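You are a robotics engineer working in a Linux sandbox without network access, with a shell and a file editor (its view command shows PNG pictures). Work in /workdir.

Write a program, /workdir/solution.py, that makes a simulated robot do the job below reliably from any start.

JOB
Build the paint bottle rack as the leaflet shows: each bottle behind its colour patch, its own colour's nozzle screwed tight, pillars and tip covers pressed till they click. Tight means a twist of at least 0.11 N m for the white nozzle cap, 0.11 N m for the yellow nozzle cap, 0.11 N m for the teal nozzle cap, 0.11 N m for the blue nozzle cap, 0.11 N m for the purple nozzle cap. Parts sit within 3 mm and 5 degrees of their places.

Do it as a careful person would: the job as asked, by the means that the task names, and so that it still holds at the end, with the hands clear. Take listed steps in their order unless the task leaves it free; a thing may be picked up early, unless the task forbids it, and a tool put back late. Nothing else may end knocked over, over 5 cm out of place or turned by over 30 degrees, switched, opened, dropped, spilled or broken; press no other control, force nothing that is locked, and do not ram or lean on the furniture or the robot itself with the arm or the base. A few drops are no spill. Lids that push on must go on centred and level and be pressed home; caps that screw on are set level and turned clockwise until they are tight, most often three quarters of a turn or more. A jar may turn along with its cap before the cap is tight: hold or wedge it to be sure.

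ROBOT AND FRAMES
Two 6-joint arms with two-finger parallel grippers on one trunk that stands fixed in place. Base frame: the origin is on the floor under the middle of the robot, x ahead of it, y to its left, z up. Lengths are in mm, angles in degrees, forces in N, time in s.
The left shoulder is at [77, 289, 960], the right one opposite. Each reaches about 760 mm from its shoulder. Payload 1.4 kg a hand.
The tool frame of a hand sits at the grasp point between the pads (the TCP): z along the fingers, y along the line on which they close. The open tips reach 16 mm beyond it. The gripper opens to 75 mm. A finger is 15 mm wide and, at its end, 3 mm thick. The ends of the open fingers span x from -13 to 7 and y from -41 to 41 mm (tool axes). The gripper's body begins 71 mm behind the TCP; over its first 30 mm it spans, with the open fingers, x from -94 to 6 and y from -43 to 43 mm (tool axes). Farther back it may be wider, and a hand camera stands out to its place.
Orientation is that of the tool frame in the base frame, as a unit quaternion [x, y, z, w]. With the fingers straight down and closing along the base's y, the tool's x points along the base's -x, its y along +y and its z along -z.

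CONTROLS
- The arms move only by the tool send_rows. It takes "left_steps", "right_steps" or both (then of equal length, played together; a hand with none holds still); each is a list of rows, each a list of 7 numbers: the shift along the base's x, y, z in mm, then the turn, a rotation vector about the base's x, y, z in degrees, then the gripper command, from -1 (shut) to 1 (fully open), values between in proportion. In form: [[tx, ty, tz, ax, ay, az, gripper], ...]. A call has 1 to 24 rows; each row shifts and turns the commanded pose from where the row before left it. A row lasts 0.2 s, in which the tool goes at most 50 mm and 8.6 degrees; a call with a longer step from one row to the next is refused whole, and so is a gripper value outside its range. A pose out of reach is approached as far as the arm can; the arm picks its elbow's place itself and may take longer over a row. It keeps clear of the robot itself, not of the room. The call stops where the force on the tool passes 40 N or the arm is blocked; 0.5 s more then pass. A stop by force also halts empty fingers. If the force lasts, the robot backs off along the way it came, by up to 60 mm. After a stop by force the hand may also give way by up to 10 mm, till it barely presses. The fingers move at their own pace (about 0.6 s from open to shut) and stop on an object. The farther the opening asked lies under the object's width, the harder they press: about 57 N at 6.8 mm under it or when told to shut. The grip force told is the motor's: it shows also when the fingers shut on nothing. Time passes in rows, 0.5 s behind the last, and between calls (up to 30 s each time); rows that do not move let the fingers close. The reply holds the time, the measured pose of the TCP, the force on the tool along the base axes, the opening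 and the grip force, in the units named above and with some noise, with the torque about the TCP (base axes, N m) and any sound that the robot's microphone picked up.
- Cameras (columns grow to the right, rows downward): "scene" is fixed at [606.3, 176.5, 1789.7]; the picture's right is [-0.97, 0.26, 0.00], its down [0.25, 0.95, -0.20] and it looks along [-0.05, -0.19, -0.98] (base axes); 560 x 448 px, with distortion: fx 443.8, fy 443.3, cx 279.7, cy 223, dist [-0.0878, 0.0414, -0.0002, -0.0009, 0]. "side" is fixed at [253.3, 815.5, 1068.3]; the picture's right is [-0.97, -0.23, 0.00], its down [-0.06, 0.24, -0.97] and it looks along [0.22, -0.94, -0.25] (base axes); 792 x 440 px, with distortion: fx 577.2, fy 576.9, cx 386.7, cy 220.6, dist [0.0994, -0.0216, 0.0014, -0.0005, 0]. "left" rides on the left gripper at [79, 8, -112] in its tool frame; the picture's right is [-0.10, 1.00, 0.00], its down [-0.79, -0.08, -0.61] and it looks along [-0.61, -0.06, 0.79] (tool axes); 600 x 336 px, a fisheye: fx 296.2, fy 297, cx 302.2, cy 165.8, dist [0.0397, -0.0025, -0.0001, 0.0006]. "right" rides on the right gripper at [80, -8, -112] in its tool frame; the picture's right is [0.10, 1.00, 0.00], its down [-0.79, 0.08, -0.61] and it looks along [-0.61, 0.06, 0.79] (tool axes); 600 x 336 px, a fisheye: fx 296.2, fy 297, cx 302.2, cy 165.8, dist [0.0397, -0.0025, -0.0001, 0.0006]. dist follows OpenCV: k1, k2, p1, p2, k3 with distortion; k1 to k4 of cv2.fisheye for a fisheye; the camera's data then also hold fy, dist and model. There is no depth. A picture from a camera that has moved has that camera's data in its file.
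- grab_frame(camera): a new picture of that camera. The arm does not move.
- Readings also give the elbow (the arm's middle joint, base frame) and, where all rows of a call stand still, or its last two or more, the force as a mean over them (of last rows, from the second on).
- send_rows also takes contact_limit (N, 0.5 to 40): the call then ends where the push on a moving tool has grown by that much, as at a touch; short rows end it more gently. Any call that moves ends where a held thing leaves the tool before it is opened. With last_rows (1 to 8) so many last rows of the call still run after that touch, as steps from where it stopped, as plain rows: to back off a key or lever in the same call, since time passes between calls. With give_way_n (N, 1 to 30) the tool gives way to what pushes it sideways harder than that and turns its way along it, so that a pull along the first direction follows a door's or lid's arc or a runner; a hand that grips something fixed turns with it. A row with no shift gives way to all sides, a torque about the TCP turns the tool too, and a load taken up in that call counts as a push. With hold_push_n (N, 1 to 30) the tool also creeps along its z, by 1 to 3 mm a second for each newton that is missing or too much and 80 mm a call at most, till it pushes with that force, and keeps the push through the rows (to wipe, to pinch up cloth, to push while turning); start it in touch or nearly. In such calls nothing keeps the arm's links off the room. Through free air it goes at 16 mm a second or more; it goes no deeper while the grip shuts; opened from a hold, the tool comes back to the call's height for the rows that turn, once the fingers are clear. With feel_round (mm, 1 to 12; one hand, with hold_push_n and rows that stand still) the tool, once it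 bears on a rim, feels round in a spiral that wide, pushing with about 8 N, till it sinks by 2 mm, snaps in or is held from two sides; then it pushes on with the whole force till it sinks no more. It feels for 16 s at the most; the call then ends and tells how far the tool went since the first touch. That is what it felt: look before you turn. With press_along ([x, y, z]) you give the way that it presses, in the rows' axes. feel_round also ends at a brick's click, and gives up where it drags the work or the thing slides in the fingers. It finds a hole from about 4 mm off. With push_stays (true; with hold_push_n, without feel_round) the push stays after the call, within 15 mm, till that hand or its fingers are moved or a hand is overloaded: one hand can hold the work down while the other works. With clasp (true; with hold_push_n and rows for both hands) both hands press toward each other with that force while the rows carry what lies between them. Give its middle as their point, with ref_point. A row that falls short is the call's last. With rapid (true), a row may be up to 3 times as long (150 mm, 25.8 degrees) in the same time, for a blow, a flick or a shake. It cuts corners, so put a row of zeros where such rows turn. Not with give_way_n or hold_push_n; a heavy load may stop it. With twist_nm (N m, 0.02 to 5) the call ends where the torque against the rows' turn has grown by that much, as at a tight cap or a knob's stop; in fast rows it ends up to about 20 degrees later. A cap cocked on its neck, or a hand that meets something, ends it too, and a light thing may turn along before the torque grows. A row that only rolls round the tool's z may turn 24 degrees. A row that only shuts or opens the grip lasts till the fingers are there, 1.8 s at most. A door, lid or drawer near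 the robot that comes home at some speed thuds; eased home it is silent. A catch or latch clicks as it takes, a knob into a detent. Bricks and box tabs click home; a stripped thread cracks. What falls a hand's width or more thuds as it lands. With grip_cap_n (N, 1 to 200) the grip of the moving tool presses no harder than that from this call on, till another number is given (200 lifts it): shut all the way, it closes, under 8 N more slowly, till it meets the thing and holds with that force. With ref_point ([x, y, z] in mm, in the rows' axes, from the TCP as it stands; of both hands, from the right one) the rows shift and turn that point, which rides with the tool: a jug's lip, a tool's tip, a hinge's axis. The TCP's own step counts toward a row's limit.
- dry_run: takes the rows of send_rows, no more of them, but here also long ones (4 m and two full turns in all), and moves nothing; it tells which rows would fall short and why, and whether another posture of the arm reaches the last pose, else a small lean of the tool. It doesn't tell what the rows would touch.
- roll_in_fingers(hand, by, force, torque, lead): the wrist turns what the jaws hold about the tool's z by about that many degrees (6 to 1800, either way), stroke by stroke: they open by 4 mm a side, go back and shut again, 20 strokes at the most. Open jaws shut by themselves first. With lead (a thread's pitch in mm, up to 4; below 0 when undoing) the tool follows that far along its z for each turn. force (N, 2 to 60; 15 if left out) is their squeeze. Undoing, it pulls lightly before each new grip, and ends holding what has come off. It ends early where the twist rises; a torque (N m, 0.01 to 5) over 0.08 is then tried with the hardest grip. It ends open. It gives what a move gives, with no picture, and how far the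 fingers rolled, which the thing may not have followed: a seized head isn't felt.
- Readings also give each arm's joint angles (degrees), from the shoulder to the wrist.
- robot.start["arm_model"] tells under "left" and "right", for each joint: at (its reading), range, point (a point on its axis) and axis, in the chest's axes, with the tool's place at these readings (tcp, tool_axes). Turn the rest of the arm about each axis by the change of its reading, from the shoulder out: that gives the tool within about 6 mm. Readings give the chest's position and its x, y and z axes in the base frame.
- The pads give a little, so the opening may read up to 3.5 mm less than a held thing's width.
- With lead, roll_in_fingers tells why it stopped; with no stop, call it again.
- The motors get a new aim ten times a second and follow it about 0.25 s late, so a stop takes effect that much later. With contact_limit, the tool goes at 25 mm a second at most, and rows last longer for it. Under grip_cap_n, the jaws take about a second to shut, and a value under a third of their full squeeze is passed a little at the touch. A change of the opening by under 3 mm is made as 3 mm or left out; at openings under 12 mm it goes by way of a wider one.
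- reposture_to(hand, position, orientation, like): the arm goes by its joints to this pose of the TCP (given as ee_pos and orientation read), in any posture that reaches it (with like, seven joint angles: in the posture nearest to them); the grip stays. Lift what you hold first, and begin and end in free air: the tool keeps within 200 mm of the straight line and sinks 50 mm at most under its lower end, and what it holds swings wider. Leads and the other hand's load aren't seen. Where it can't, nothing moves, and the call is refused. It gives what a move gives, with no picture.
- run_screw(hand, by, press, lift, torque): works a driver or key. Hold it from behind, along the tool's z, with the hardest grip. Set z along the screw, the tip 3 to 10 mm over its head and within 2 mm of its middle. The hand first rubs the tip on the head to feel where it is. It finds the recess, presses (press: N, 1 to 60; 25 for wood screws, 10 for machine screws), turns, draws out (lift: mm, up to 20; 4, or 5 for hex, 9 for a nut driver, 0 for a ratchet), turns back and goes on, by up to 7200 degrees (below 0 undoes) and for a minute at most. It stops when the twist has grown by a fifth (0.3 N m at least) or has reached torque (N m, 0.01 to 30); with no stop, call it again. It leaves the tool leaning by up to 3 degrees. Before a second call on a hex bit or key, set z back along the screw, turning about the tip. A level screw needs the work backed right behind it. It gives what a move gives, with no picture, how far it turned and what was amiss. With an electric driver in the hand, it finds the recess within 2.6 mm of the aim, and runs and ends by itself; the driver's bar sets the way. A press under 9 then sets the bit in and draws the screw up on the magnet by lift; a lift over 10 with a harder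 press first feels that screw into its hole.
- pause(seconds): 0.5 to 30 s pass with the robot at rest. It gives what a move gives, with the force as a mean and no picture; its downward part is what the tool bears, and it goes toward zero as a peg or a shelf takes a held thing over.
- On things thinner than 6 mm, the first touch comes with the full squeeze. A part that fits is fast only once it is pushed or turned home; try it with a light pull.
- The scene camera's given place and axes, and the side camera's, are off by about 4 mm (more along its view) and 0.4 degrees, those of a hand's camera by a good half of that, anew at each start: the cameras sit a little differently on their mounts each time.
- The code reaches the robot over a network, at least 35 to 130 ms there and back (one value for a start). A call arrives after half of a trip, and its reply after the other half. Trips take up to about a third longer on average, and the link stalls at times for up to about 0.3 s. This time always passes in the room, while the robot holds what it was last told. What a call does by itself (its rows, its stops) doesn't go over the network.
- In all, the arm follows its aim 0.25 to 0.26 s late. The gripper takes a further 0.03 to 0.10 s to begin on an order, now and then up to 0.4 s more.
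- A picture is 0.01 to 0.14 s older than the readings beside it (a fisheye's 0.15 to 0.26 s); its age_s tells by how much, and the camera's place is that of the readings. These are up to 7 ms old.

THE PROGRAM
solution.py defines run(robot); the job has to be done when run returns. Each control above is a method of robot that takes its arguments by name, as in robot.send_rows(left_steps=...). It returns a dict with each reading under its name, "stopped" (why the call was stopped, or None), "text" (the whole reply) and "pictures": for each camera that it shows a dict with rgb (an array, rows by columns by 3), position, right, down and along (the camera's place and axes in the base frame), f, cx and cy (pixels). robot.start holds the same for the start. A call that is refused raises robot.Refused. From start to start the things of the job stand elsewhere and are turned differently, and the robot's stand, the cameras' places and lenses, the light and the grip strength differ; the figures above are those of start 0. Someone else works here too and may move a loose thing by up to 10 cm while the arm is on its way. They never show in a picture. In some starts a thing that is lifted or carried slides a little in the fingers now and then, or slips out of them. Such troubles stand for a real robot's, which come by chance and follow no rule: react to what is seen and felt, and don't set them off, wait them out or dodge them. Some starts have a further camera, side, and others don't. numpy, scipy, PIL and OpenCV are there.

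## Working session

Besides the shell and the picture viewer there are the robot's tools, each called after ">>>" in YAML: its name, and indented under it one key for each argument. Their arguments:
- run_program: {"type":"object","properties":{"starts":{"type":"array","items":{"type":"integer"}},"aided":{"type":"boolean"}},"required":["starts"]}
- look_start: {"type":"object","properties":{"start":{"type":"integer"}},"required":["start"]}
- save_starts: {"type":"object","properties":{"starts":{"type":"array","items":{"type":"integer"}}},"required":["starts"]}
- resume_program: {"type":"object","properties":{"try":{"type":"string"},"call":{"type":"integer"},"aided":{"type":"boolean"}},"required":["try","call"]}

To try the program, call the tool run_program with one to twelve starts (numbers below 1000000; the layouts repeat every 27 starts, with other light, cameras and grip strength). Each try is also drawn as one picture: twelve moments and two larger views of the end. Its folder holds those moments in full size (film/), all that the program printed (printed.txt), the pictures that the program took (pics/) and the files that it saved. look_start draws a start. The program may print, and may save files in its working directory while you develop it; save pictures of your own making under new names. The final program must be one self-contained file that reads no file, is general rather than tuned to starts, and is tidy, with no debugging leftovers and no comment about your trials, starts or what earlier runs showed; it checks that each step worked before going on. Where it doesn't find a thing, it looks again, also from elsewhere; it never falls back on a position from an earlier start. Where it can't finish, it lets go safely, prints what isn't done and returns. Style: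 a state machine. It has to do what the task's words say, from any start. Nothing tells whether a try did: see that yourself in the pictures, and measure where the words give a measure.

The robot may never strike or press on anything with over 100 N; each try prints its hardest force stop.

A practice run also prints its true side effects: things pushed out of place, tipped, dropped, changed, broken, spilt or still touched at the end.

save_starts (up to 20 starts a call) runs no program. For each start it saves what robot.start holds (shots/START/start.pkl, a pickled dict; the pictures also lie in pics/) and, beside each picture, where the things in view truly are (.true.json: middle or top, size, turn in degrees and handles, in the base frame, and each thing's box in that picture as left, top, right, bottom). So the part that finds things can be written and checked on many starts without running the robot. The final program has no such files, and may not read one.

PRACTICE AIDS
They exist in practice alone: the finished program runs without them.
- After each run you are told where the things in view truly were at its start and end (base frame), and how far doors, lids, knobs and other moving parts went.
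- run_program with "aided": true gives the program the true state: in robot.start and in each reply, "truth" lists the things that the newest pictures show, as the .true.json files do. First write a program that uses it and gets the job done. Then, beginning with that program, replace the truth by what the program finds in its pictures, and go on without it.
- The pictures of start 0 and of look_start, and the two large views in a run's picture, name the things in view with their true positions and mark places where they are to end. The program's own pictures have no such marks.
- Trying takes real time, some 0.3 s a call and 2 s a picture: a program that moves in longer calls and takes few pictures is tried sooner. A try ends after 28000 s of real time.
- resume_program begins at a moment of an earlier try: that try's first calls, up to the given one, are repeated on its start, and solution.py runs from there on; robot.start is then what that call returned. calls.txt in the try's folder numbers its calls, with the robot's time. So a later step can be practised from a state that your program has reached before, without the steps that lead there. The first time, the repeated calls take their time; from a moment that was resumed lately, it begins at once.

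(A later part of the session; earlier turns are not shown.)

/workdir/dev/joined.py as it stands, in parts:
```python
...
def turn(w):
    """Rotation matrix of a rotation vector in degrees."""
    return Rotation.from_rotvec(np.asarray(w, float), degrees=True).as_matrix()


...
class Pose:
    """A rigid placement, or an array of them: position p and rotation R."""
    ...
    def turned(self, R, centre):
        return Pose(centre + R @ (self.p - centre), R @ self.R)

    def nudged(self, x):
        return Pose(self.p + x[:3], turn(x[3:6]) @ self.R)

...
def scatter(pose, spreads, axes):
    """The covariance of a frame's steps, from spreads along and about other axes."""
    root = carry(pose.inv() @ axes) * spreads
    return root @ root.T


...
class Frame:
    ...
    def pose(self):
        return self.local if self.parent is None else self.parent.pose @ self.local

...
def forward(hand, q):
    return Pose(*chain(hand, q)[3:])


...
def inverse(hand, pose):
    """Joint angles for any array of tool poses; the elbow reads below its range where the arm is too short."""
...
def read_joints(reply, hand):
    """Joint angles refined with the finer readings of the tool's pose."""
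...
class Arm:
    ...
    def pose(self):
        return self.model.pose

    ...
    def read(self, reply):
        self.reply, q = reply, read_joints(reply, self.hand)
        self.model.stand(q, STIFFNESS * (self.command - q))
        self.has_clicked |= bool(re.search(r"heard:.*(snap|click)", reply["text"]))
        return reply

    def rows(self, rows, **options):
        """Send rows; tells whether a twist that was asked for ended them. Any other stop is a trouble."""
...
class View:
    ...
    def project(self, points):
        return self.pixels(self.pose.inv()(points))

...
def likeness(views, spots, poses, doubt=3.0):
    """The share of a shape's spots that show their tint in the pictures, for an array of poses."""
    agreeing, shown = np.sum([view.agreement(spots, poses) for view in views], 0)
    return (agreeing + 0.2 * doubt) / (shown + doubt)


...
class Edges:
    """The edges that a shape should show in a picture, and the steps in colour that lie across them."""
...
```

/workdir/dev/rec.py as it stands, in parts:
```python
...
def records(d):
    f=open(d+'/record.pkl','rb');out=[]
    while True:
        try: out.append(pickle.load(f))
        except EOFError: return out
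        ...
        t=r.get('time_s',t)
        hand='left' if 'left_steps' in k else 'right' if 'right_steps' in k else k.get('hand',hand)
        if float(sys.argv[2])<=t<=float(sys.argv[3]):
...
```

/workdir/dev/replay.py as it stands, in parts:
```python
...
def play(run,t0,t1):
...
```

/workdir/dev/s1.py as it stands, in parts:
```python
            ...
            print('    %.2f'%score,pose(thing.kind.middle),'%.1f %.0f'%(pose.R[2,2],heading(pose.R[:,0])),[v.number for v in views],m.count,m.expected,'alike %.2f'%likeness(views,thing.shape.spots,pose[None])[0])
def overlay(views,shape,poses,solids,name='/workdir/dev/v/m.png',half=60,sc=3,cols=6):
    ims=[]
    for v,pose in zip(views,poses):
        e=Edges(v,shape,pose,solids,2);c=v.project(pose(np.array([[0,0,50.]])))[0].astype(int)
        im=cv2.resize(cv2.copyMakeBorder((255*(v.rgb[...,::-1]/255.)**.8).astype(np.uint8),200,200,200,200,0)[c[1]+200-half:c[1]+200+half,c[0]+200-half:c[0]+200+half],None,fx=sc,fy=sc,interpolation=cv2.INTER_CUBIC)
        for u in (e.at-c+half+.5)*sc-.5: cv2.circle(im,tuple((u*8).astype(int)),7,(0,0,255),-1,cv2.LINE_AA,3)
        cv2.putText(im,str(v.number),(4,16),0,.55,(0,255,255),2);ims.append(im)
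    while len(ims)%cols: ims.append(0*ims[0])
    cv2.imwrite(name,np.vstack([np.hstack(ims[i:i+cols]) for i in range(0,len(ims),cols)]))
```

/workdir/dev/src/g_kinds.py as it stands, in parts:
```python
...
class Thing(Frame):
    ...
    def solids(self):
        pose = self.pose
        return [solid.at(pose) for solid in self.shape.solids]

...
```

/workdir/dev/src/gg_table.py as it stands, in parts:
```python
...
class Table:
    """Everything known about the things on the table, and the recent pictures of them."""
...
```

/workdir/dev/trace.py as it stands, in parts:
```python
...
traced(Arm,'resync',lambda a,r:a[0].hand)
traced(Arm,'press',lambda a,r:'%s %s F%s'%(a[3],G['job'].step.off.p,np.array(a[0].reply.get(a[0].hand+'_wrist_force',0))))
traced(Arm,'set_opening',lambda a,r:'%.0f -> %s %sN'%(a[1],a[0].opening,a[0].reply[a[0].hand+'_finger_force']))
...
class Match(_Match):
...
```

```bash
cd /workdir; cat > dev/w1.py <<'EOF'
import sys,glob,numpy as np;sys.path.insert(0,'/workdir/dev');from rec import records
np.set_printoptions(precision=1,suppress=True,linewidth=200)
out=[]
for d in sorted(glob.glob('/workdir/runs/'+sys.argv[1]+'*')):
    R=records(d)
    for i,(name,k,r) in enumerate(R):
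        if name!='send_rows' or isinstance(r,str): continue
        h='left' if 'left_steps' in k else 'right';rows=np.array(k[h+'_steps']);q=np.array(r[h+'_joint angles'])[[0,1,3,4,5,6]]
        later=[]
        for n2,k2,r2 in R[i+1:i+9]:
            if n2 in('pause','reposture_to') and not isinstance(r2,str): later.append((n2[0],r2[h+'_ee_pos'][2]-r[h+'_ee_pos'][2]))
            else: break
        mv=np.linalg.norm(rows[:,:3],axis=1)
        if later and q[2]<float(sys.argv[2]) and mv.sum()>60: out.append((q[2],d[-7:],r['time_s'],q,mv[mv>0][-3:],int((mv==0).sum()),' '.join('%s%.0f'%l for l in later),(r['stopped'] or '')[:50]))
for o in sorted(out,key=lambda o:o[0]): print(*o[1:])
EOF
python dev/w1.py 033 47 | cut -c1-170 | head -70
```

```text
start77 1816.8 [ 6.3 84.1 23.8 16.1 89.1 -0.4] [39.7 35.1 17.4] 5 r-1 p-0 p-0 
start80 1395.5 [ -0.9  69.5  27.8  54.7  67.5 -58.7] [38.1 33.7 16.7] 5 p-44 p-40 p-29 p-29 r-34 stopped in row 19 (right hand): the arm was blocke
start77 1594.6 [  5.6  77.2  28.2  64.9  46.2 -75. ] [10. 10. 10.] 6 r0 p0 
start80 1438.5 [ -0.9  74.2  32.3  65.6  67.6 -58.7] [10.8 15.3 10. ] 6 p14 p14 r13 stopped in row 6 (right hand): the force on the to
start63 297.0 [22.4 64.8 32.5 61.1 97.4 16. ] [27.9 24.3 11.9] 5 r0 p0 p0 
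start77 1566.0 [  5.4  75.   32.6  62.6  46.2 -76. ] [18.6 15.9  7.6] 5 r4 p3 p3 
start80 1459.6 [ -1.   74.1  32.6  67.5  67.6 -58.7] [11.2 14.4 10. ] 6 p15 p15 r16 stopped in row 5 (right hand): the force on the to
start63 1160.1 [-10.5  67.5  32.7  62.1  79.8 -27.9] [28.4 25.6 12.8] 5 r0 p0 p-0 
start63 222.7 [-10.6  67.4  32.8  61.3  79.6 -28.2] [28.3 25.4 12.7] 5 r0 p0 p0 
start80 1504.7 [ -1.   73.2  32.9  67.8  67.6 -58.7] [32.8 10.  14.3] 6 p4 p5 r6 stopped in row 6 (right hand): the force on the to
start80 1527.2 [ -1.1  74.6  32.9  67.5  67.6 -58.7] [33.3 14.4 10. ] 6 p11 p11 r11 stopped in row 5 (right hand): the force on the to
start63 1373.7 [20.7 61.3 33.1 65.8 88.6  0.8] [31.4 28.  13.9] 5 r-4 p-4 p-4 
start80 1531.8 [ -1.1  75.5  33.1  68.3  67.6 -58.7] [33.3 14.4 10. ] 6 p19 p19 r15 stopped in row 5 (right hand): the force on the to
start80 1455.3 [ -1.   74.3  33.2  67.8  67.7 -58.7] [36.4 14.4 10. ] 6 p12 p12 r12 stopped in row 4 (right hand): the force on the to
start63 1728.0 [20.7 61.3 33.3 65.6 88.6  0.8] [31.5 28.  13.9] 5 r-4 p-4 p-5 
start80 976.5 [ 40.6  62.7  33.3  54.6 113.3  35.7] [10.  14.2 10. ] 6 r0 p0 
start80 1446.9 [ -1.   72.9  33.3  67.6  67.6 -58.7] [40.1 18.5 10. ] 6 p6 p6 r5 stopped in row 5 (right hand): the force on the to
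start80 1419.0 [ -0.9  73.2  33.4  63.   67.6 -58.7] [10.4 15.8 10. ] 6 p13 p18 p19 r16 stopped in row 6 (right hand): the force on the to
start58 919.6 [ 56.2  65.3  33.5  43.7 108.   26. ] [10.  10.  16.4] 6 r0 p-0 
start80 1406.4 [ -0.9  72.3  33.5  59.7  67.6 -58.7] [10.  23.1 22.6] 6 p16 p16 r22 stopped in row 6 (right hand): the force on the to
start68 856.2 [ 63.7  69.1  33.6  46.8 118.3  37.9] [10.  10.  15.5] 6 r-0 p-0 
start80 1401.8 [ -0.9  73.1  33.7  60.6  67.6 -58.7] [10.  23.1 22.6] 6 p24 p24 r25 stopped in row 4 (right hand): the force on the to
start80 1410.5 [ -0.9  73.4  33.7  59.6  67.6 -58.7] [10.  23.1 22.6] 6 p23 p23 r21 stopped in row 4 (right hand): the force on the to
start80 942.6 [ 40.3  62.5  33.8  54.9 113.   34.8] [43.7 39.3 19.7] 5 r0 p0 p-0 
start77 43.4 [14.8 58.6 34.  71.7 93.9 13.8] [12.2 11.1  5.6] 5 r0 p0 p0 
start66 960.8 [ 68.8  72.1  34.2  23.3 125.8  25.6] [10. 10. 10.] 6 p0 r-3 
start63 2419.2 [20.6 60.5 34.8 65.  88.4  0.5] [31.3 27.8 13.8] 5 r-0 p-0 p-0 
start63 2245.6 [20.7 60.4 34.9 65.3 88.6  0.8] [31.3 27.8 13.8] 5 r0 p0 p-0 
start63 2074.0 [20.7 60.5 35.  65.1 88.6  0.5] [31.5 28.  13.9] 5 r0 p0 p0 
start63 829.5 [-10.5  66.4  35.1  61.3  79.6 -28.1] [28.2 25.4 12.7] 5 r4 p3 p3 p3 
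start63 1902.6 [20.4 60.1 35.1 64.9 88.5  0.5] [31.6 28.1 13.9] 5 r-0 p-0 p-0 
start63 854.7 [20.7 60.2 35.6 64.5 88.6  0.6] [31.6 28.2 14. ] 5 r0 p-0 p-0 
start63 1189.3 [20.7 60.2 35.6 64.3 88.4  0.6] [31.7 28.2 14. ] 5 r0 p1 p1 p1 
start63 2750.6 [20.8 59.9 35.6 64.7 88.6  0.7] [31.6 28.1 14. ] 5 r-3 p-3 p-3 
start63 257.4 [20.8 59.9 36.1 64.5 88.8  0.7] [31.7 28.2 14. ] 5 r0 p-0 p-0 
start63 1015.7 [20.6 59.7 36.2 64.6 88.4  0.6] [31.5 28.1 13.9] 5 r-1 p-1 p-1 p-1 
start63 1556.6 [20.6 59.8 36.2 64.2 88.5  0.4] [31.3 27.9 13.8] 5 r-0 p-0 p-0 
start66 249.7 [ 25.1  58.1  36.3  76.6  86.  -26.6] [21.9 20.  10.1] 5 r1 p2 p1 
start63 2588.7 [20.7 59.1 37.5 64.2 88.6  0.8] [31.5 28.  13.9] 5 r-0 p-0 p-0 
start68 40.1 [-3.  56.7 37.7 71.4 88.  -1.6] [13.3 12.3  6.2] 5 r-0 p-0 p-0 
start63 212.3 [10.6 62.1 37.8 62.3 97.5 27.6] [40.2 35.8 17.7] 5 r0 p0 p-0 
start63 980.2 [10.5 61.6 38.3 62.6 97.2 27.8] [40.  35.6 17.6] 5 r0 p-0 p-0 
start66 997.2 [-14.5  70.9  38.5  63.7  55.1 -76.9] [20.1 17.4  8.5] 5 r0 p0 p0 
start68 2561.2 [ -5.3  70.7  38.6  66.2  59.5 -71. ] [10. 10. 10.] 6 r2 p2 
start77 92.7 [-10.9  56.6  38.6  77.1  75.5 -57.3] [29.6 26.4 13.1] 5 r2 p2 p2 
start80 830.9 [ 27.3  57.8  38.6  66.  100.2  26.1] [30.3 27.2 13.6] 5 r0 p0 p-0 
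start63 1865.0 [10.8 61.6 38.8 62.7 97.6 28. ] [40.3 35.8 17.7] 5 r0 p1 p0 p0 
start55 602.6 [24.3 63.5 39.1 75.2 93.8 26.7] [30.5 27.4 13.7] 5 r0 p0 p-0 
start68 1963.4 [-3.9 75.2 39.3 16.5 98.4  9.4] [42.6 38.6 19.4] 5 r-0 p-0 p-0 
start80 860.4 [26.9 58.1 39.5 65.4 99.5 25.5] [10.  11.9 10. ] 6 r2 p2 
start80 62.9 [14.9 56.8 39.6 69.7 92.  17.3] [14.3 12.6  6.2] 5 r2 p2 p2 
start63 2208.2 [10.4 60.9 39.7 62.2 97.3 27.8] [40.  35.6 17.6] 5 r0 p0 p0 
start66 679.5 [28.5 63.2 39.8 71.8 94.5 28.2] [14.4 13.7  5.3] 5 r0 p0 p0 
start77 2235.0 [39.1 60.6 39.9 23.9 89.4  0.1] [40.3 36.3 18.2] 5 r-0 p-0 p-0 
start63 821.8 [10.7 60.7 40.  61.8 97.5 27.8] [40.2 35.8 17.7] 5 r-0 p-0 p-0 
start63 1691.2 [10.6 60.9 40.  62.  97.2 27.7] [40.  35.6 17.6] 5 r2 p2 p2 
start63 2037.0 [10.6 60.7 40.2 61.8 97.1 27.8] [40.1 35.7 17.6] 5 r0 p0 p0 
start63 2382.0 [10.6 60.9 40.2 61.8 97.2 27.8] [40.1 35.7 17.6] 5 r1 p1 p1 
start63 1520.4 [10.7 60.7 40.3 61.9 97.4 27.8] [40.2 35.8 17.7] 5 r0 p0 p0 
start63 2569.8 [27.3 62.1 40.3 74.3 88.8 24.1] [39.3 34.9 17.3] 5 r0 p-0 p-0 
start63 1149.5 [10.8 60.8 40.4 61.9 97.3 28. ] [40.3 35.9 17.8] 5 r0 p1 p1 p1 
start63 2550.8 [10.6 60.5 40.4 61.7 97.4 27.8] [40.  35.6 17.6] 5 r0 p0 p0 
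start77 801.9 [ 39.2  62.5  40.5  33.6 119.8  24.1] [10. 10. 10.] 6 r0 p1 
start63 2717.4 [10.7 60.6 40.7 61.6 97.5 28. ] [39.8 35.5 17.5] 5 r2 p2 p2 
start63 2401.2 [27.4 62.  40.8 73.5 88.8 24.1] [39.3 34.9 17.3] 5 r-0 p-0 p-0 
start63 2734.7 [27.6 61.9 40.8 74.1 88.9 24.2] [39.4 35.  17.3] 5 r-0 p-0 p-0 
start63 1332.8 [10.5 60.6 41.1 61.4 97.3 27.6] [40.1 35.7 17.7] 5 r2 p2 p2 
start63 2227.3 [27.5 61.6 41.2 74.2 88.8 24.2] [39.4 35.  17.3] 5 r0 p0 p0 
start63 2816.7 [  4.9  63.   41.2  55.7  84.  -26. ] [26.9 23.  11.1] 5 r-0 p-0 p-0 
start63 1710.0 [27.7 61.7 41.3 74.  88.8 24.3] [39.3 34.9 17.3] 5 r1 p1 p1 
```

```bash
cd /workdir; grep -n " 13[79][0-9]" runs/033_start80/calls.txt | sed -n 1,14p | cut -c1-150; head -3 runs/033_start80/calls.txt | cut -c1-150; cat dev/wrapper.py; cat dev/record.py
```

```text
982:982 1370.9 s send_rows
983:983 1371.8 s send_rows
984:984 1371.9 s grab_frame
985:985 1373.7 s send_rows
986:986 1373.7 s grab_frame
987:987 1374.0 s grab_frame
988:988 1395.5 s send_rows
989:989 1396.6 s pause
990:990 1397.7 s pause
991:991 1398.7 s pause
992:992 1399.7 s pause
1 1.1 s pause
2 1.8 s reposture_to
3 2.9 s pause
exec(open('/workdir/dev/trace.py').read())
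exec(open('/workdir/dev/record.py').read())
def run(robot): start(Recorder(robot))
# records every call and reply (pictures without pixels: these lie in pics/), and a snapshot of the sources
import pickle,shutil,glob,os
def _bare(r):
    r=dict(r)
    if 'pictures' in r: r['pictures']={k:{a:b for a,b in v.items() if a!='rgb'} for k,v in r['pictures'].items()}
    return r
class Recorder:
    def __init__(s,robot):
        s.robot,s.Refused,s.start,s.n=robot,robot.Refused,robot.start,0
        s.f=open('record.pkl','wb');s.put('start',{},_bare(s.start))
        open('src.py','w').write('\n\n'.join(open(f).read() for f in sorted(glob.glob(os.environ.get('SRC','/workdir/dev/src')+'/[a-y]*_*.py'),key=lambda f:os.path.basename(f).split('_')[0])))
    def put(s,*a): pickle.dump(a,s.f);s.f.flush()
    def __getattr__(s,name):
        def call(**k):
            try: r=getattr(s.robot,name)(**k)
            except s.Refused as e: s.put(name,k,str(e));raise
            s.n+=1;s.put(name,k,_bare(r));return r
        return call
```

```bash
cd /workdir; cat > dev/x1.py <<'EOF'
exec(open('/workdir/dev/trace.py').read())
sys.path.insert(0,'/workdir/dev');from rec import records
def run(robot):
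    R=records('/workdir/runs/033_start80');rows=R[988][1]['right_steps'];h='right'
    def show(tag,r): print(tag,r['time_s'],np.array(r[h+'_ee_pos']),np.array(r[h+'_joint angles'])[[0,1,3,4,5,6]],np.array(r[h+'_wrist_force']),(r['stopped'] or '')[:60],[l for l in r['text'].splitlines() if 'reach' in l or 'heard' in l])
    def goto(q):
        t=forward(h,np.array(q,float));r=robot.reposture_to(hand=h,position=t.p.tolist(),orientation=Rotation.from_matrix(t.R).as_quat().tolist(),like=list(q[:2])+[0]+list(q[2:]));show('repo',r)
    def watch(n=3):
        for i in range(n): show('  pause',robot.pause(seconds=0.5))
    q0=[34.8,31.3,97,-8,92.7,5.5];qa=[34.8,23.5,89.9,7,92.7,5.5];qe=[-0.5,74.3,29.4,59,67.5,-58.2]
    show('same',robot.send_rows(right_steps=rows[:15]));watch(5)
    for k in range(2):
        goto([-0.5,55,50,50,67.5,-58.2]);goto(qa);show('from anchored',robot.send_rows(right_steps=rows[3:]));watch()
    goto([-0.5,55,50,50,67.5,-58.2]);goto(qa);goto(qe);watch()
    goto([-0.5,55,50,50,67.5,-58.2]);goto(qa)
    half=[[v/2 for v in r[:6]]+r[6:] for r in rows[3:14] for _ in (0,1)]
    show('half',robot.send_rows(right_steps=half));watch()
EOF
cp dev/x1.py solution.py
```

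```text
(no output)
```

>>> resume_program:
  try: "033_start80"
  call: 987

```text
start 80: the program ran to its end; ended at 1419 s after 30 calls; force stops 2, the hardest at 40 N; side effects: none; picture: runs/034_start80/film.png
truly, at the start (base frame, mm): rack deck middle [329.0, 60.0, 738.0], turned -90.0 degrees; white square bottle middle [357.0, 298.0, 774.0], turned -70.0 degrees; yellow square bottle middle [434.0, 312.0, 774.0], turned -116.0 degrees; teal square bottle middle [323.0, 382.0, 774.0], turned -82.0 degrees; blue square bottle middle [571.0, 359.0, 774.0], turned -115.0 degrees; purple square bottle middle [417.0, 387.0, 774.0], turned -107.0 degrees; rack pillar middle [414.0, 228.0, 729.0], turned -151.0 degrees; rack pillar middle [442.0, 127.0, 747.0], turned -95.0 degrees; rack pillar middle [424.0, 48.0, 729.0], turned -64.0 degrees; rack pillar middle [426.0, -69.0, 729.0], turned -127.0 degrees; white nozzle cap middle [390.0, -156.0, 735.0], turned -50.0 degrees; white tip cover middle [477.0, -189.0, 727.0], turned -139.0 degrees; yellow nozzle cap middle [775.0, -225.0, 735.0], turned 14.0 degrees; yellow tip cover middle [596.0, -159.0, 729.0], turned -91.0 degrees; teal nozzle cap middle [637.0, -269.0, 735.0], turned 58.0 degrees; teal tip cover middle [511.0, -271.0, 729.0], turned -95.0 degrees
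truly, at the end (base frame, mm): rack deck middle [540.0, 71.0, 788.0], turned -90.0 degrees; white square bottle middle [540.0, 191.0, 796.0], turned -90.0 degrees; yellow square bottle middle [539.0, 131.0, 796.0], turned 180.0 degrees; teal square bottle middle [539.0, 70.0, 796.0], turned -90.0 degrees; blue square bottle middle [541.0, 11.0, 796.0], turned -89.0 degrees; purple square bottle middle [540.0, -49.0, 796.0], turned -89.0 degrees; rack pillar middle [522.0, -91.0, 769.0], turned -65.0 degrees; rack pillar middle [558.0, 231.0, 769.0], turned -65.0 degrees; rack pillar middle [522.0, 231.0, 769.0], turned -121.0 degrees; rack pillar middle [558.0, -91.0, 769.0], turned -65.0 degrees; white nozzle cap middle [540.0, 191.0, 859.0], turned 45.0 degrees; white tip cover middle [477.0, -189.0, 727.0], turned -139.0 degrees; yellow nozzle cap middle [775.0, -225.0, 735.0], turned 14.0 degrees; yellow tip cover middle [596.0, -159.0, 729.0], turned -91.0 degrees; teal nozzle cap middle [646.0, -252.0, 731.0], turned 37.0 degrees; teal tip cover middle [511.0, -271.0, 729.0], turned -95.0 degrees
.4 [ 638.1 -284.2  798.8] [ -1.1  72.   32.9  56.7  68.4 -58.3] [12.2 -1.3 -1.3]  []
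repo 1384.4 [ 630.6 -281.3  879.8] [ -0.8  55.7  47.9  51.7  68.2 -58.2] [ 9.2 -1.5  2.9]  []
repo 1385.6 [ 511.    28.  1001.9] [35.8 23.8 88.1  9.7 89.9  1.9] [4.  4.3 3.4]  []
from anchored 1389.8 [ 623.3 -281.8  782.9] [ -0.9  73.3  33.4  58.8  68.1 -57.9] [-4.7 -0.1 -0.9] stopped in row 16 (right hand): the arm was blocked; the com []
  pause 1390.9 [ 626.7 -281.9  785.7] [ -0.9  73.2  32.9  58.5  68.1 -57.9] [-2.7 -0.1 -1.5]  []
  pause 1391.9 [ 626.8 -281.9  785.9] [ -0.9  73.2  32.9  58.5  68.1 -57.9] [-2.1 -0.8 -1.3]  []
  pause 1393.0 [ 627.  -281.9  786.1] [ -0.9  73.2  32.9  58.5  68.1 -57.9] [-2.9  0.9 -2.1]  []
repo 1393.9 [ 629.7 -280.2  881.6] [ -0.8  55.3  48.3  51.7  68.1 -57.9] [ 8.8 -1.3  3.1]  []
repo 1395.1 [511.1  28.7 999.9] [35.9 24.2 87.9  9.8 89.8  2. ] [3.8 4.6 3.8]  []
from anchored 1398.9 [ 636.1 -279.5  797.3] [ -0.7  72.2  32.7  57.1  68.2 -57.7] [-12.1   0.7   0.2]  []
  pause 1399.9 [ 636.2 -279.5  797.2] [ -0.7  72.3  32.7  57.1  68.2 -57.7] [-12.7   0.6   0.2]  []
  pause 1401.0 [ 636.  -279.4  796.9] [ -0.7  72.3  32.8  57.1  68.2 -57.7] [-14.2   0.1  -0.5]  []
  pause 1402.0 [ 635.9 -279.4  796.8] [ -0.7  72.3  32.8  57.1  68.2 -57.7] [-14.7   0.4   0. ]  []
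repo 1403.0 [ 631.4 -277.9  883.1] [ -0.6  55.6  47.4  52.   68.  -57.9] [8.2 0.4 4.1]  []
repo 1404.2 [511.3  28.  999.9] [35.9 24.  88.1  9.7 90.1  1.9] [4.5 4.5 3. ]  []
repo 1405.6 [ 642.5 -291.9  799. ] [ -1.5  72.7  31.6  56.   69.7 -55.5] [-10.9  -1.    0.4]  []
  pause 1406.7 [ 642.1 -277.8  806.2] [ -0.5  72.1  31.3  57.1  68.1 -57.6] [-12.6   0.    1.7]  []
  pause 1407.7 [ 631.2 -277.8  792. ] [ -0.5  72.8  32.7  58.   68.1 -57.6] [-21.8   1.9  -2. ]  []
  pause 1408.7 [ 613.5 -277.6  765.2] [ -0.5  74.9  33.8  59.4  68.2 -57.6] [12.4 -0.7 -2.6] stopped (right hand): the force on the tool passed its limit []
repo 1409.7 [ 630.8 -276.9  886. ] [ -0.5  54.8  48.5  51.3  68.1 -57.6] [ 7.8 -1.   4.2]  []
repo 1410.9 [ 510.9   28.4 1008.9] [35.9 23.2 88.1  9.5 90.   2. ] [3.8 3.4 3.1]  []
half 1415.8 [ 643.1 -275.   806.2] [ -0.1  72.4  30.8  57.1  68.6 -57.1] [-12.5   1.3  -0.6]  []
  pause 1416.9 [ 620.4 -274.7  774.1] [ -0.2  74.8  32.2  59.5  68.4 -57.5] [-8.6  1.  -2.5]  []
  pause 1417.9 [ 614.8 -274.8  765.7] [ -0.2  74.7  34.1  58.9  68.3 -57.6] [-22.7   0.7  -3.2]  []
  pause 1419.0 [ 614.9 -274.9  765.8] [ -0.2  74.7  34.1  58.9  68.3 -57.6] [-22.4   1.3  -3.5]  []
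```

```bash
cd /workdir; cp dev/wrapper.py solution.py; cat > dev/w2.py <<'EOF'
exec(open('/workdir/dev/trace.py').read())
sys.path.insert(0,'/workdir/dev');from rec import records
out=[]
for d in sorted(glob.glob('/workdir/runs/'+sys.argv[1]+'*')):
    R=records(d);cmd={}
    for i,(name,k,r) in enumerate(R):
        if isinstance(r,str) or name in('start','grab_frame'): continue
        h='left' if 'left_steps' in k else 'right' if 'right_steps' in k else k.get('hand',None) or h if i>1 else 'left'
        if name=='reposture_to': cmd[h]=Pose(k['position'],Rotation.from_quat(k['orientation']).as_matrix())
        if name=='send_rows' and h in cmd:
            for row in k[h+'_steps']: cmd[h]=cmd[h].nudged(np.array(row))
        if r['stopped']: cmd.pop(h,None)
        if h in cmd:
            c=inverse(h,cmd[h]);q=read_joints(r,h)
            if c[2]<float(sys.argv[2]): out.append((d[-7:],r['time_s'],name[:4],h[0],c,q-c))
last=None
for o in out:
    if last is None or abs(o[4]-last[4]).max()>1.0 or abs(o[5]-last[5]).max()>0.7: print(*o);last=o
EOF
python dev/w2.py 033 36 | grep -v "start63\|start80 1[45]" | cut -c1-130 | head -70
```

```text
start55 624.9 send l [24.3 63.7 34.9 77.8 94.  26.7] [ 0.1  1.1  0.3 -0.2 -0.   0. ]
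start58 919.6 send r [ 56.2  66.1  32.6  43.5 108.2  26. ] [-0.1 -0.8  0.8  0.1 -0.2 -0. ]
start66 249.7 send r [ 24.9  59.3  35.5  76.   85.4 -27.1] [ 0.2 -1.2  0.8  0.6  0.6  0.6]
start66 250.5 repo r [ 24.9  59.3  35.5  76.   85.4 -27.1] [ 0.2 -1.   0.1  0.7  0.6  0.5]
start66 960.8 send r [ 68.7  68.4  35.1  21.6 126.1  25.6] [ 0.1  3.7 -0.9  1.7 -0.3 -0. ]
start66 962.7 repo r [ 68.8  72.1  34.2  23.3 125.8  25.6] [ 0.1  0.   0.2  0.5 -0.  -0. ]
start68 856.2 send r [ 63.6  68.4  32.1  47.3 118.5  37.9] [ 0.1  0.7  1.5 -0.5 -0.3  0. ]
start77 43.4 send r [15.  59.7 33.5 72.  94.7 14.3] [-0.3 -1.2  0.5 -0.3 -0.8 -0.5]
start77 1566.0 send r [  5.2  77.2  29.6  64.4  45.2 -76.7] [ 0.3 -2.2  2.9 -1.8  1.   0.7]
start77 1566.8 repo r [  5.2  77.2  29.6  64.4  45.2 -76.7] [ 0.3 -1.7  1.2 -1.   1.   0.6]
start77 1572.5 send r [  5.5  77.3  35.   55.3  46.  -75.1] [ 0.1 -0.1  0.1  0.6  0.2  0.2]
start77 1574.3 send r [  5.5  79.   34.9  55.9  46.  -74.9] [ 0.  -1.3 -0.5  0.2  0.2 -0.1]
start77 1576.0 send r [  5.5  77.7  34.3  57.1  46.8 -75. ] [-0.   0.3 -1.1  0.8 -0.6 -0.1]
start77 1577.8 send r [  5.4  79.9  33.   56.8  46.  -75. ] [ 0.1 -1.8  0.3  0.1  0.2  0. ]
start77 1579.6 send r [  5.5  80.   33.1  58.   46.8 -75. ] [ 0.  -1.5  0.3 -0.7 -0.6 -0. ]
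start77 1582.0 send r [  5.5  80.8  33.3  57.3  46.  -75. ] [ 0.1 -1.8  0.5 -0.2  0.2 -0. ]
start77 1591.8 send r [  5.5  80.9  33.7  57.   46.  -75. ] [ 0.  -0.9 -0.5  0.5  0.2  0. ]
start77 1594.6 send r [  5.5  75.3  29.   64.8  46.  -75. ] [ 0.   1.9 -0.8  0.1  0.2 -0. ]
start77 1816.8 send r [ 6.2 83.6 26.6 13.1 88.5 -0.2] [ 0.2  0.6 -2.8  2.9  0.6 -0.2]
start77 1817.6 repo r [ 6.2 83.6 26.6 13.1 88.5 -0.2] [ 0.1  0.4 -2.1  2.1  0.5 -0.3]
start77 1821.0 send r [ 6.2 87.9 26.5 10.1 91.2  0.8] [ 0.1 -1.6  0.   1.2 -0.6 -0.4]
start77 1822.8 send r [ 6.1 88.3 26.5  8.  90.5  0.3] [ 0.1 -1.2  0.   0.3  0.1  0.1]
start77 1827.3 send r [ 6.  89.6 25.8  8.3 90.5  0.3] [ 0.1 -1.1 -0.2  0.2  0.1  0. ]
start77 1831.5 send r [ 6.  89.8 25.5  8.4 90.5  0.3] [ 0.1 -1.   0.  -0.8  0.1  0. ]
start77 1834.3 send r [ 6.  80.8 29.4 11.4 90.5  0.2] [ 0.1  0.9  1.4 -2.1  0.1  0.1]
start80 942.6 send l [ 40.1  62.7  34.3  53.1 112.9  34.5] [ 0.1 -0.2 -0.5  1.8  0.1  0.3]
start80 976.5 send l [ 40.6  63.4  32.9  55.1 113.4  35.6] [-0.  -0.7  0.4 -0.5 -0.1  0. ]
start80 1185.0 send r [  0.   65.9  35.   58.4  71.2 -53.3] [-0.1 -0.1  1.7 -1.   0.1 -0. ]
```

```bash
cd /workdir; n=$(grep -n "not as it was" runs/033_start68/log.txt | head -1 | cut -d: -f1); sed -n "$((n-8)),$((n+85))p" runs/033_start68/log.txt | grep -v "RECOVER\|TROUBLE\|CHOOSE" | sed 's/  */ /g' | cut -c1-150
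```

```text
 2416 sits True [ 0.2 0.3 -0. ] tilt 0.6
 2416 #262 seen 10 bas:247/247 [0.3 0.5 0. ] ycap:56/72 [-0.2 -0.3 0.1] 0.2s
 2416 plan_leg yellow cover right -1/52 30/52 hold113 last=False cost 38 to [417. 130. 727.] 9.2s
 2416 TAKE yellow cover cpu 270 
 2432 #263 seen 11 bas:57/57 [-0.4 0.4 -0.2] bbot:L38/43 ycov:L41/61 [-0.8 0.7 -0. ] 0.2s
 2432 likelier_way FLIP yellow cover
take: the yellow cover is not as it was
 2434 #264 seen 13 bas:297/297 [-0. 0.1 0. ] pbot:L24/28 ycap:52/68 [-0.1 -0.1 0. ] 0.3s
 2434 plan_leg yellow cover right 70/29 15/30 hold262 last=False cost 42 to [475. -98. 727.] 11.2s
 2434 TAKE yellow cover cpu 282 
 2453 #265 seen 6 bas:79/81 [ 1.4 -0.5 0.8] ycov:32/42 [ 0.5 -0.4 -0. ] 0.1s
 2453 likelier_way FLIP yellow cover
take: the yellow cover is not as it was
 2456 #266 seen 13 bas:300/300 [-0.1 0.1 0. ] pbot:L27/31 ycap:50/66 [-0.1 -0. 0. ] 0.3s
 2456 plan_leg yellow cover right -4/52 30/52 hold113 last=False cost 41 to [417. 130. 727.] 11.3s
 2456 TAKE yellow cover cpu 294 
 2474 #267 seen 12 bas:48/50 [-0.6 0.4 -0.4] ycov:L41/61 [-0.3 0.3 0. ] 0.2s
 2474 likelier_way FLIP yellow cover
take: the yellow cover is not as it was
 2476 #268 seen 14 bas:297/297 [-0. 0. 0.] ycap:48/64 [-0. -0. 0.] pcov:L24/41 0.3s
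 2476 plan_leg yellow cover right 70/29 15/30 hold262 last=False cost 43 to [475. -98. 727.] 11.1s
 2476 TAKE yellow cover cpu 306 
 2495 #269 seen 5 bas:68/74 [ 1.7 -0.9 0.3] ycov:32/42 [ 0.3 -0.1 -0. ] 0.1s
 2495 likelier_way FLIP yellow cover
take: the yellow cover is not as it was
 2498 #270 seen 13 bas:300/300 [-0.1 0. 0. ] ycap:48/64 [-0. -0. 0.] 0.2s
 2498 plan_leg yellow cover right 9/29 45/29 hold122 last=False cost 42 to [417. 130. 727.] 11.5s
 2498 TAKE yellow cover cpu 318 
 2515 #271 seen 13 bas:97/101 [-0. 0.4 0.2] ycap:L19/21 [ 1.2 -0.5 -0.3] ycov:L41/61 [-0.5 0.1 -0. ] 0.2s
 2515 likelier_way FLIP yellow cover
take: the yellow cover is not as it was
 2517 #272 seen 13 bas:304/304 [-0.1 0. 0. ] ycap:48/65 [-1.1 0.2 0.1] 0.2s
 2517 plan_leg yellow cover right 70/29 15/30 hold262 last=False cost 43 to [475. -98. 727.] 11.5s
 2517 TAKE yellow cover cpu 330 
 2536 #273 seen 6 bas:77/79 [ 1.8 -0.9 0.4] pbot:L16/17 ycov:33/42 [ 0.6 -0.2 -0. ] 0.1s
 2550 line_up [ -4.3 -0.3 -11.7 -0.5 -0.1 -0.2]
 2556 lower [-3.1 0. -1.2 -0.6 -1. -0.1]
 2558 set_opening 0 -> 18.4 13.9N
 2563 #274 seen 5 bas:164/170 [ 2.6 -1. 0.6] ycov:L22/25 [-0.1 -3.6 -2.8] 0.2s
 2563 SET_DOWN yellow cover cpu 331 
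 2571 #275 seen 11 bas:136/145 [-0.5 0.4 -0.4] pcap:L53/58 ycov:21/25 [0. 0. 0.] 0.2s
 2574 line_up [-2.8 -1.4 -8.5 0.1 0.6 0.2]
 2575 lower [-0. 0.1 -0.8 0.5 -0.2 0.2]
 2577 set_opening 28 -> 28.3 0.1N
 2579 #276 seen 11 bas:146/158 [-0.4 0.2 -0.3] ycov:L32/41 [-9.1 0.9 -0. ] 0.2s
 2579 #277 seen 14 bas:245/245 [-0.1 0. 0. ] ycap:47/64 [-0.2 0.1 -0. ] 0.3s
 2579 plan_leg yellow cover right 106/-22 30/66 hold83 last=True cost 16 to [589. -27. 868.] 0.4s
 2579 TAKE yellow cover cpu 333 
 2588 #278 seen 7 bas:85/88 [-0.6 -0.2 -0.6] ycov:L35/61 [-1.7 -0.8 0. ] 0.2s
 2588 likelier_way FLIP yellow cover
take: the yellow cover is not as it was
 2591 #279 seen 14 bas:304/304 [-0. 0. 0.] ycap:47/64 [-0.1 0. -0. ] 0.3s
 2591 plan_leg yellow cover right 103/15 -60/15 hold26 last=False cost 32 to [475. -98. 727.] 7.1s
 2591 TAKE yellow cover cpu 341 
 2604 #280 seen 10 bas:84/84 [0.1 0.4 0.2] ycap:74/85 [ 0.1 -0.3 0.2] ycov:42/42 [0.2 1.3 0. ] 0.2s
 2608 line_up [ -4.5 -2.8 -12.2 -0.5 0.6 0.1]
 2614 lower [-2. -1.1 -2.6 -0. -0.3 0.1]
 2615 set_opening 0 -> 12.0 55.1N
 2617 #281 seen 10 bas:82/82 [-0.2 -0.1 -0.5] ycap:76/85 [ 0. -0.2 0. ] ycov:14/14 [-0.1 0. -0. ] 0.2s
 2617 SET_DOWN yellow cover cpu 341 
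 2626 #282 seen 6 bas:93/99 [-0.3 0. -0.2] ycap:45/57 [ 0. -0.2 -0.1] ycov:11/14 [ 0. -0. -0.] 0.2s
 2628 line_up [-5.4 -2.5 -9.4 -0.7 1.1 0.1]
 2634 lower [-1.8 -0.2 -1.6 -0.2 0.1 0.2]
 2636 set_opening 22 -> 21.9 0.0N
 2638 #283 seen 6 bas:105/111 [-0.1 0.1 -0.1] ycap:64/67 [ 0. -0.1 -0. ] ycov:42/42 [ 1.1 0.9 -0. ] 0.2s
 2638 #284 seen 14 bas:252/270 [-0. -0. 0.] ycap:46/62 [-0.1 0. 0. ] 0.3s
 2638 plan_leg yellow cover right 120/-22 30/66 hold83 last=True cost 16 to [589. -27. 868.] 0.4s
 2638 TAKE yellow cover cpu 343 
 2648 #285 seen 8 bas:81/85 [-0.6 0. -0.7] tcap:L14/14 ycap:13/13 [-0. 0. 0.1] ycov:47/61 [-0.5 0.4 0. ] 0.2s
 2652 line_up [ -4.3 -3.8 -12.8 -2. 1.1 0.3]
 2659 lower [ 0.3 -0.5 -0.7 -1.1 0.1 0.3]
 2660 set_opening 0 -> 12.5 54.9N
 2662 #286 seen 6 bas:81/84 [-0.3 -0. -0.3] ycov:35/42 [-0.1 0.1 -0.1] 0.2s
```

```bash
cd /workdir; cat > /tmp/t.py <<'EOF'
exec(open('/workdir/dev/s1.py').read())
L=[];_lw=Table.likelier_way
def lw(T,thing,pose,views,solids):
    other=pose.turned(turn(180*pose.R[:,1]),pose(thing.shape.solids[0].pose.p))
    row=[]
    for way in (pose,other):
        m=Match(views,thing.shape,way,scatter(way,1.5*thing.kind.sliding,Pose(way(thing.kind.middle))),solids)
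        row.append('%s %d/%d like %.2f'%(way.R[:,2],m.count,m.expected,likeness(views,thing.shape.spots,m.pose[None])[0]))
        v=views[-1];e=Edges(v,thing.shape,m.pose,solids,2);c=v.project(m.pose(thing.kind.middle[None]))[0].astype(int);half=24;sc=6
        im=cv2.resize((255*(v.rgb[...,::-1]/255.)**.8).astype(np.uint8)[c[1]-half:c[1]+half,c[0]-half:c[0]+half],None,fx=sc,fy=sc,interpolation=cv2.INTER_CUBIC)
        for u in (e.at-c+half+.5)*sc-.5: cv2.circle(im,tuple((u*8).astype(int)),10,(0,0,255),-1,cv2.LINE_AA,3)
        cv2.putText(im,str(v.number),(4,16),0,.55,(0,255,255),2);L.append(im)
    sys.__stdout__.write('%s %s\n'%([v.number for v in views],row))
    return _lw(T,thing,pose,views,solids)
Table.likelier_way=lw
with contextlib.redirect_stdout(io.StringIO()):
    play('033_start68',2416,2460);play('033_start68',2579,2590)
cv2.imwrite('/workdir/dev/v/m.png',np.vstack([np.hstack(L[0::2]),np.hstack(L[1::2])]))
EOF
OMP_NUM_THREADS=1 python /tmp/t.py 2>&1 | cut -c1-190; grep "yellow cover" runs/033_start68/log.txt | head -2
```

```text
[262, 263] ['[ 1.  -0.1 -0. ] 41/61 like 0.91', '[-1.   0.1  0. ] 41/41 like 0.91']
[262, 264, 265, 263] ['[-1.   0.1  0. ] 67/83 like 0.94', '[ 1.  -0.1 -0. ] 88/123 like 0.94']
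[277, 278] ['[-0.2  1.   0. ] 35/61 like 0.90', '[ 0.2 -1.  -0. ] 41/41 like 0.90']
  117    likelier_way FLIP yellow cover
  117    search yellow cover True (array([ 586., -299.,  727.]), np.float64(-0.0)) 0.6s
```

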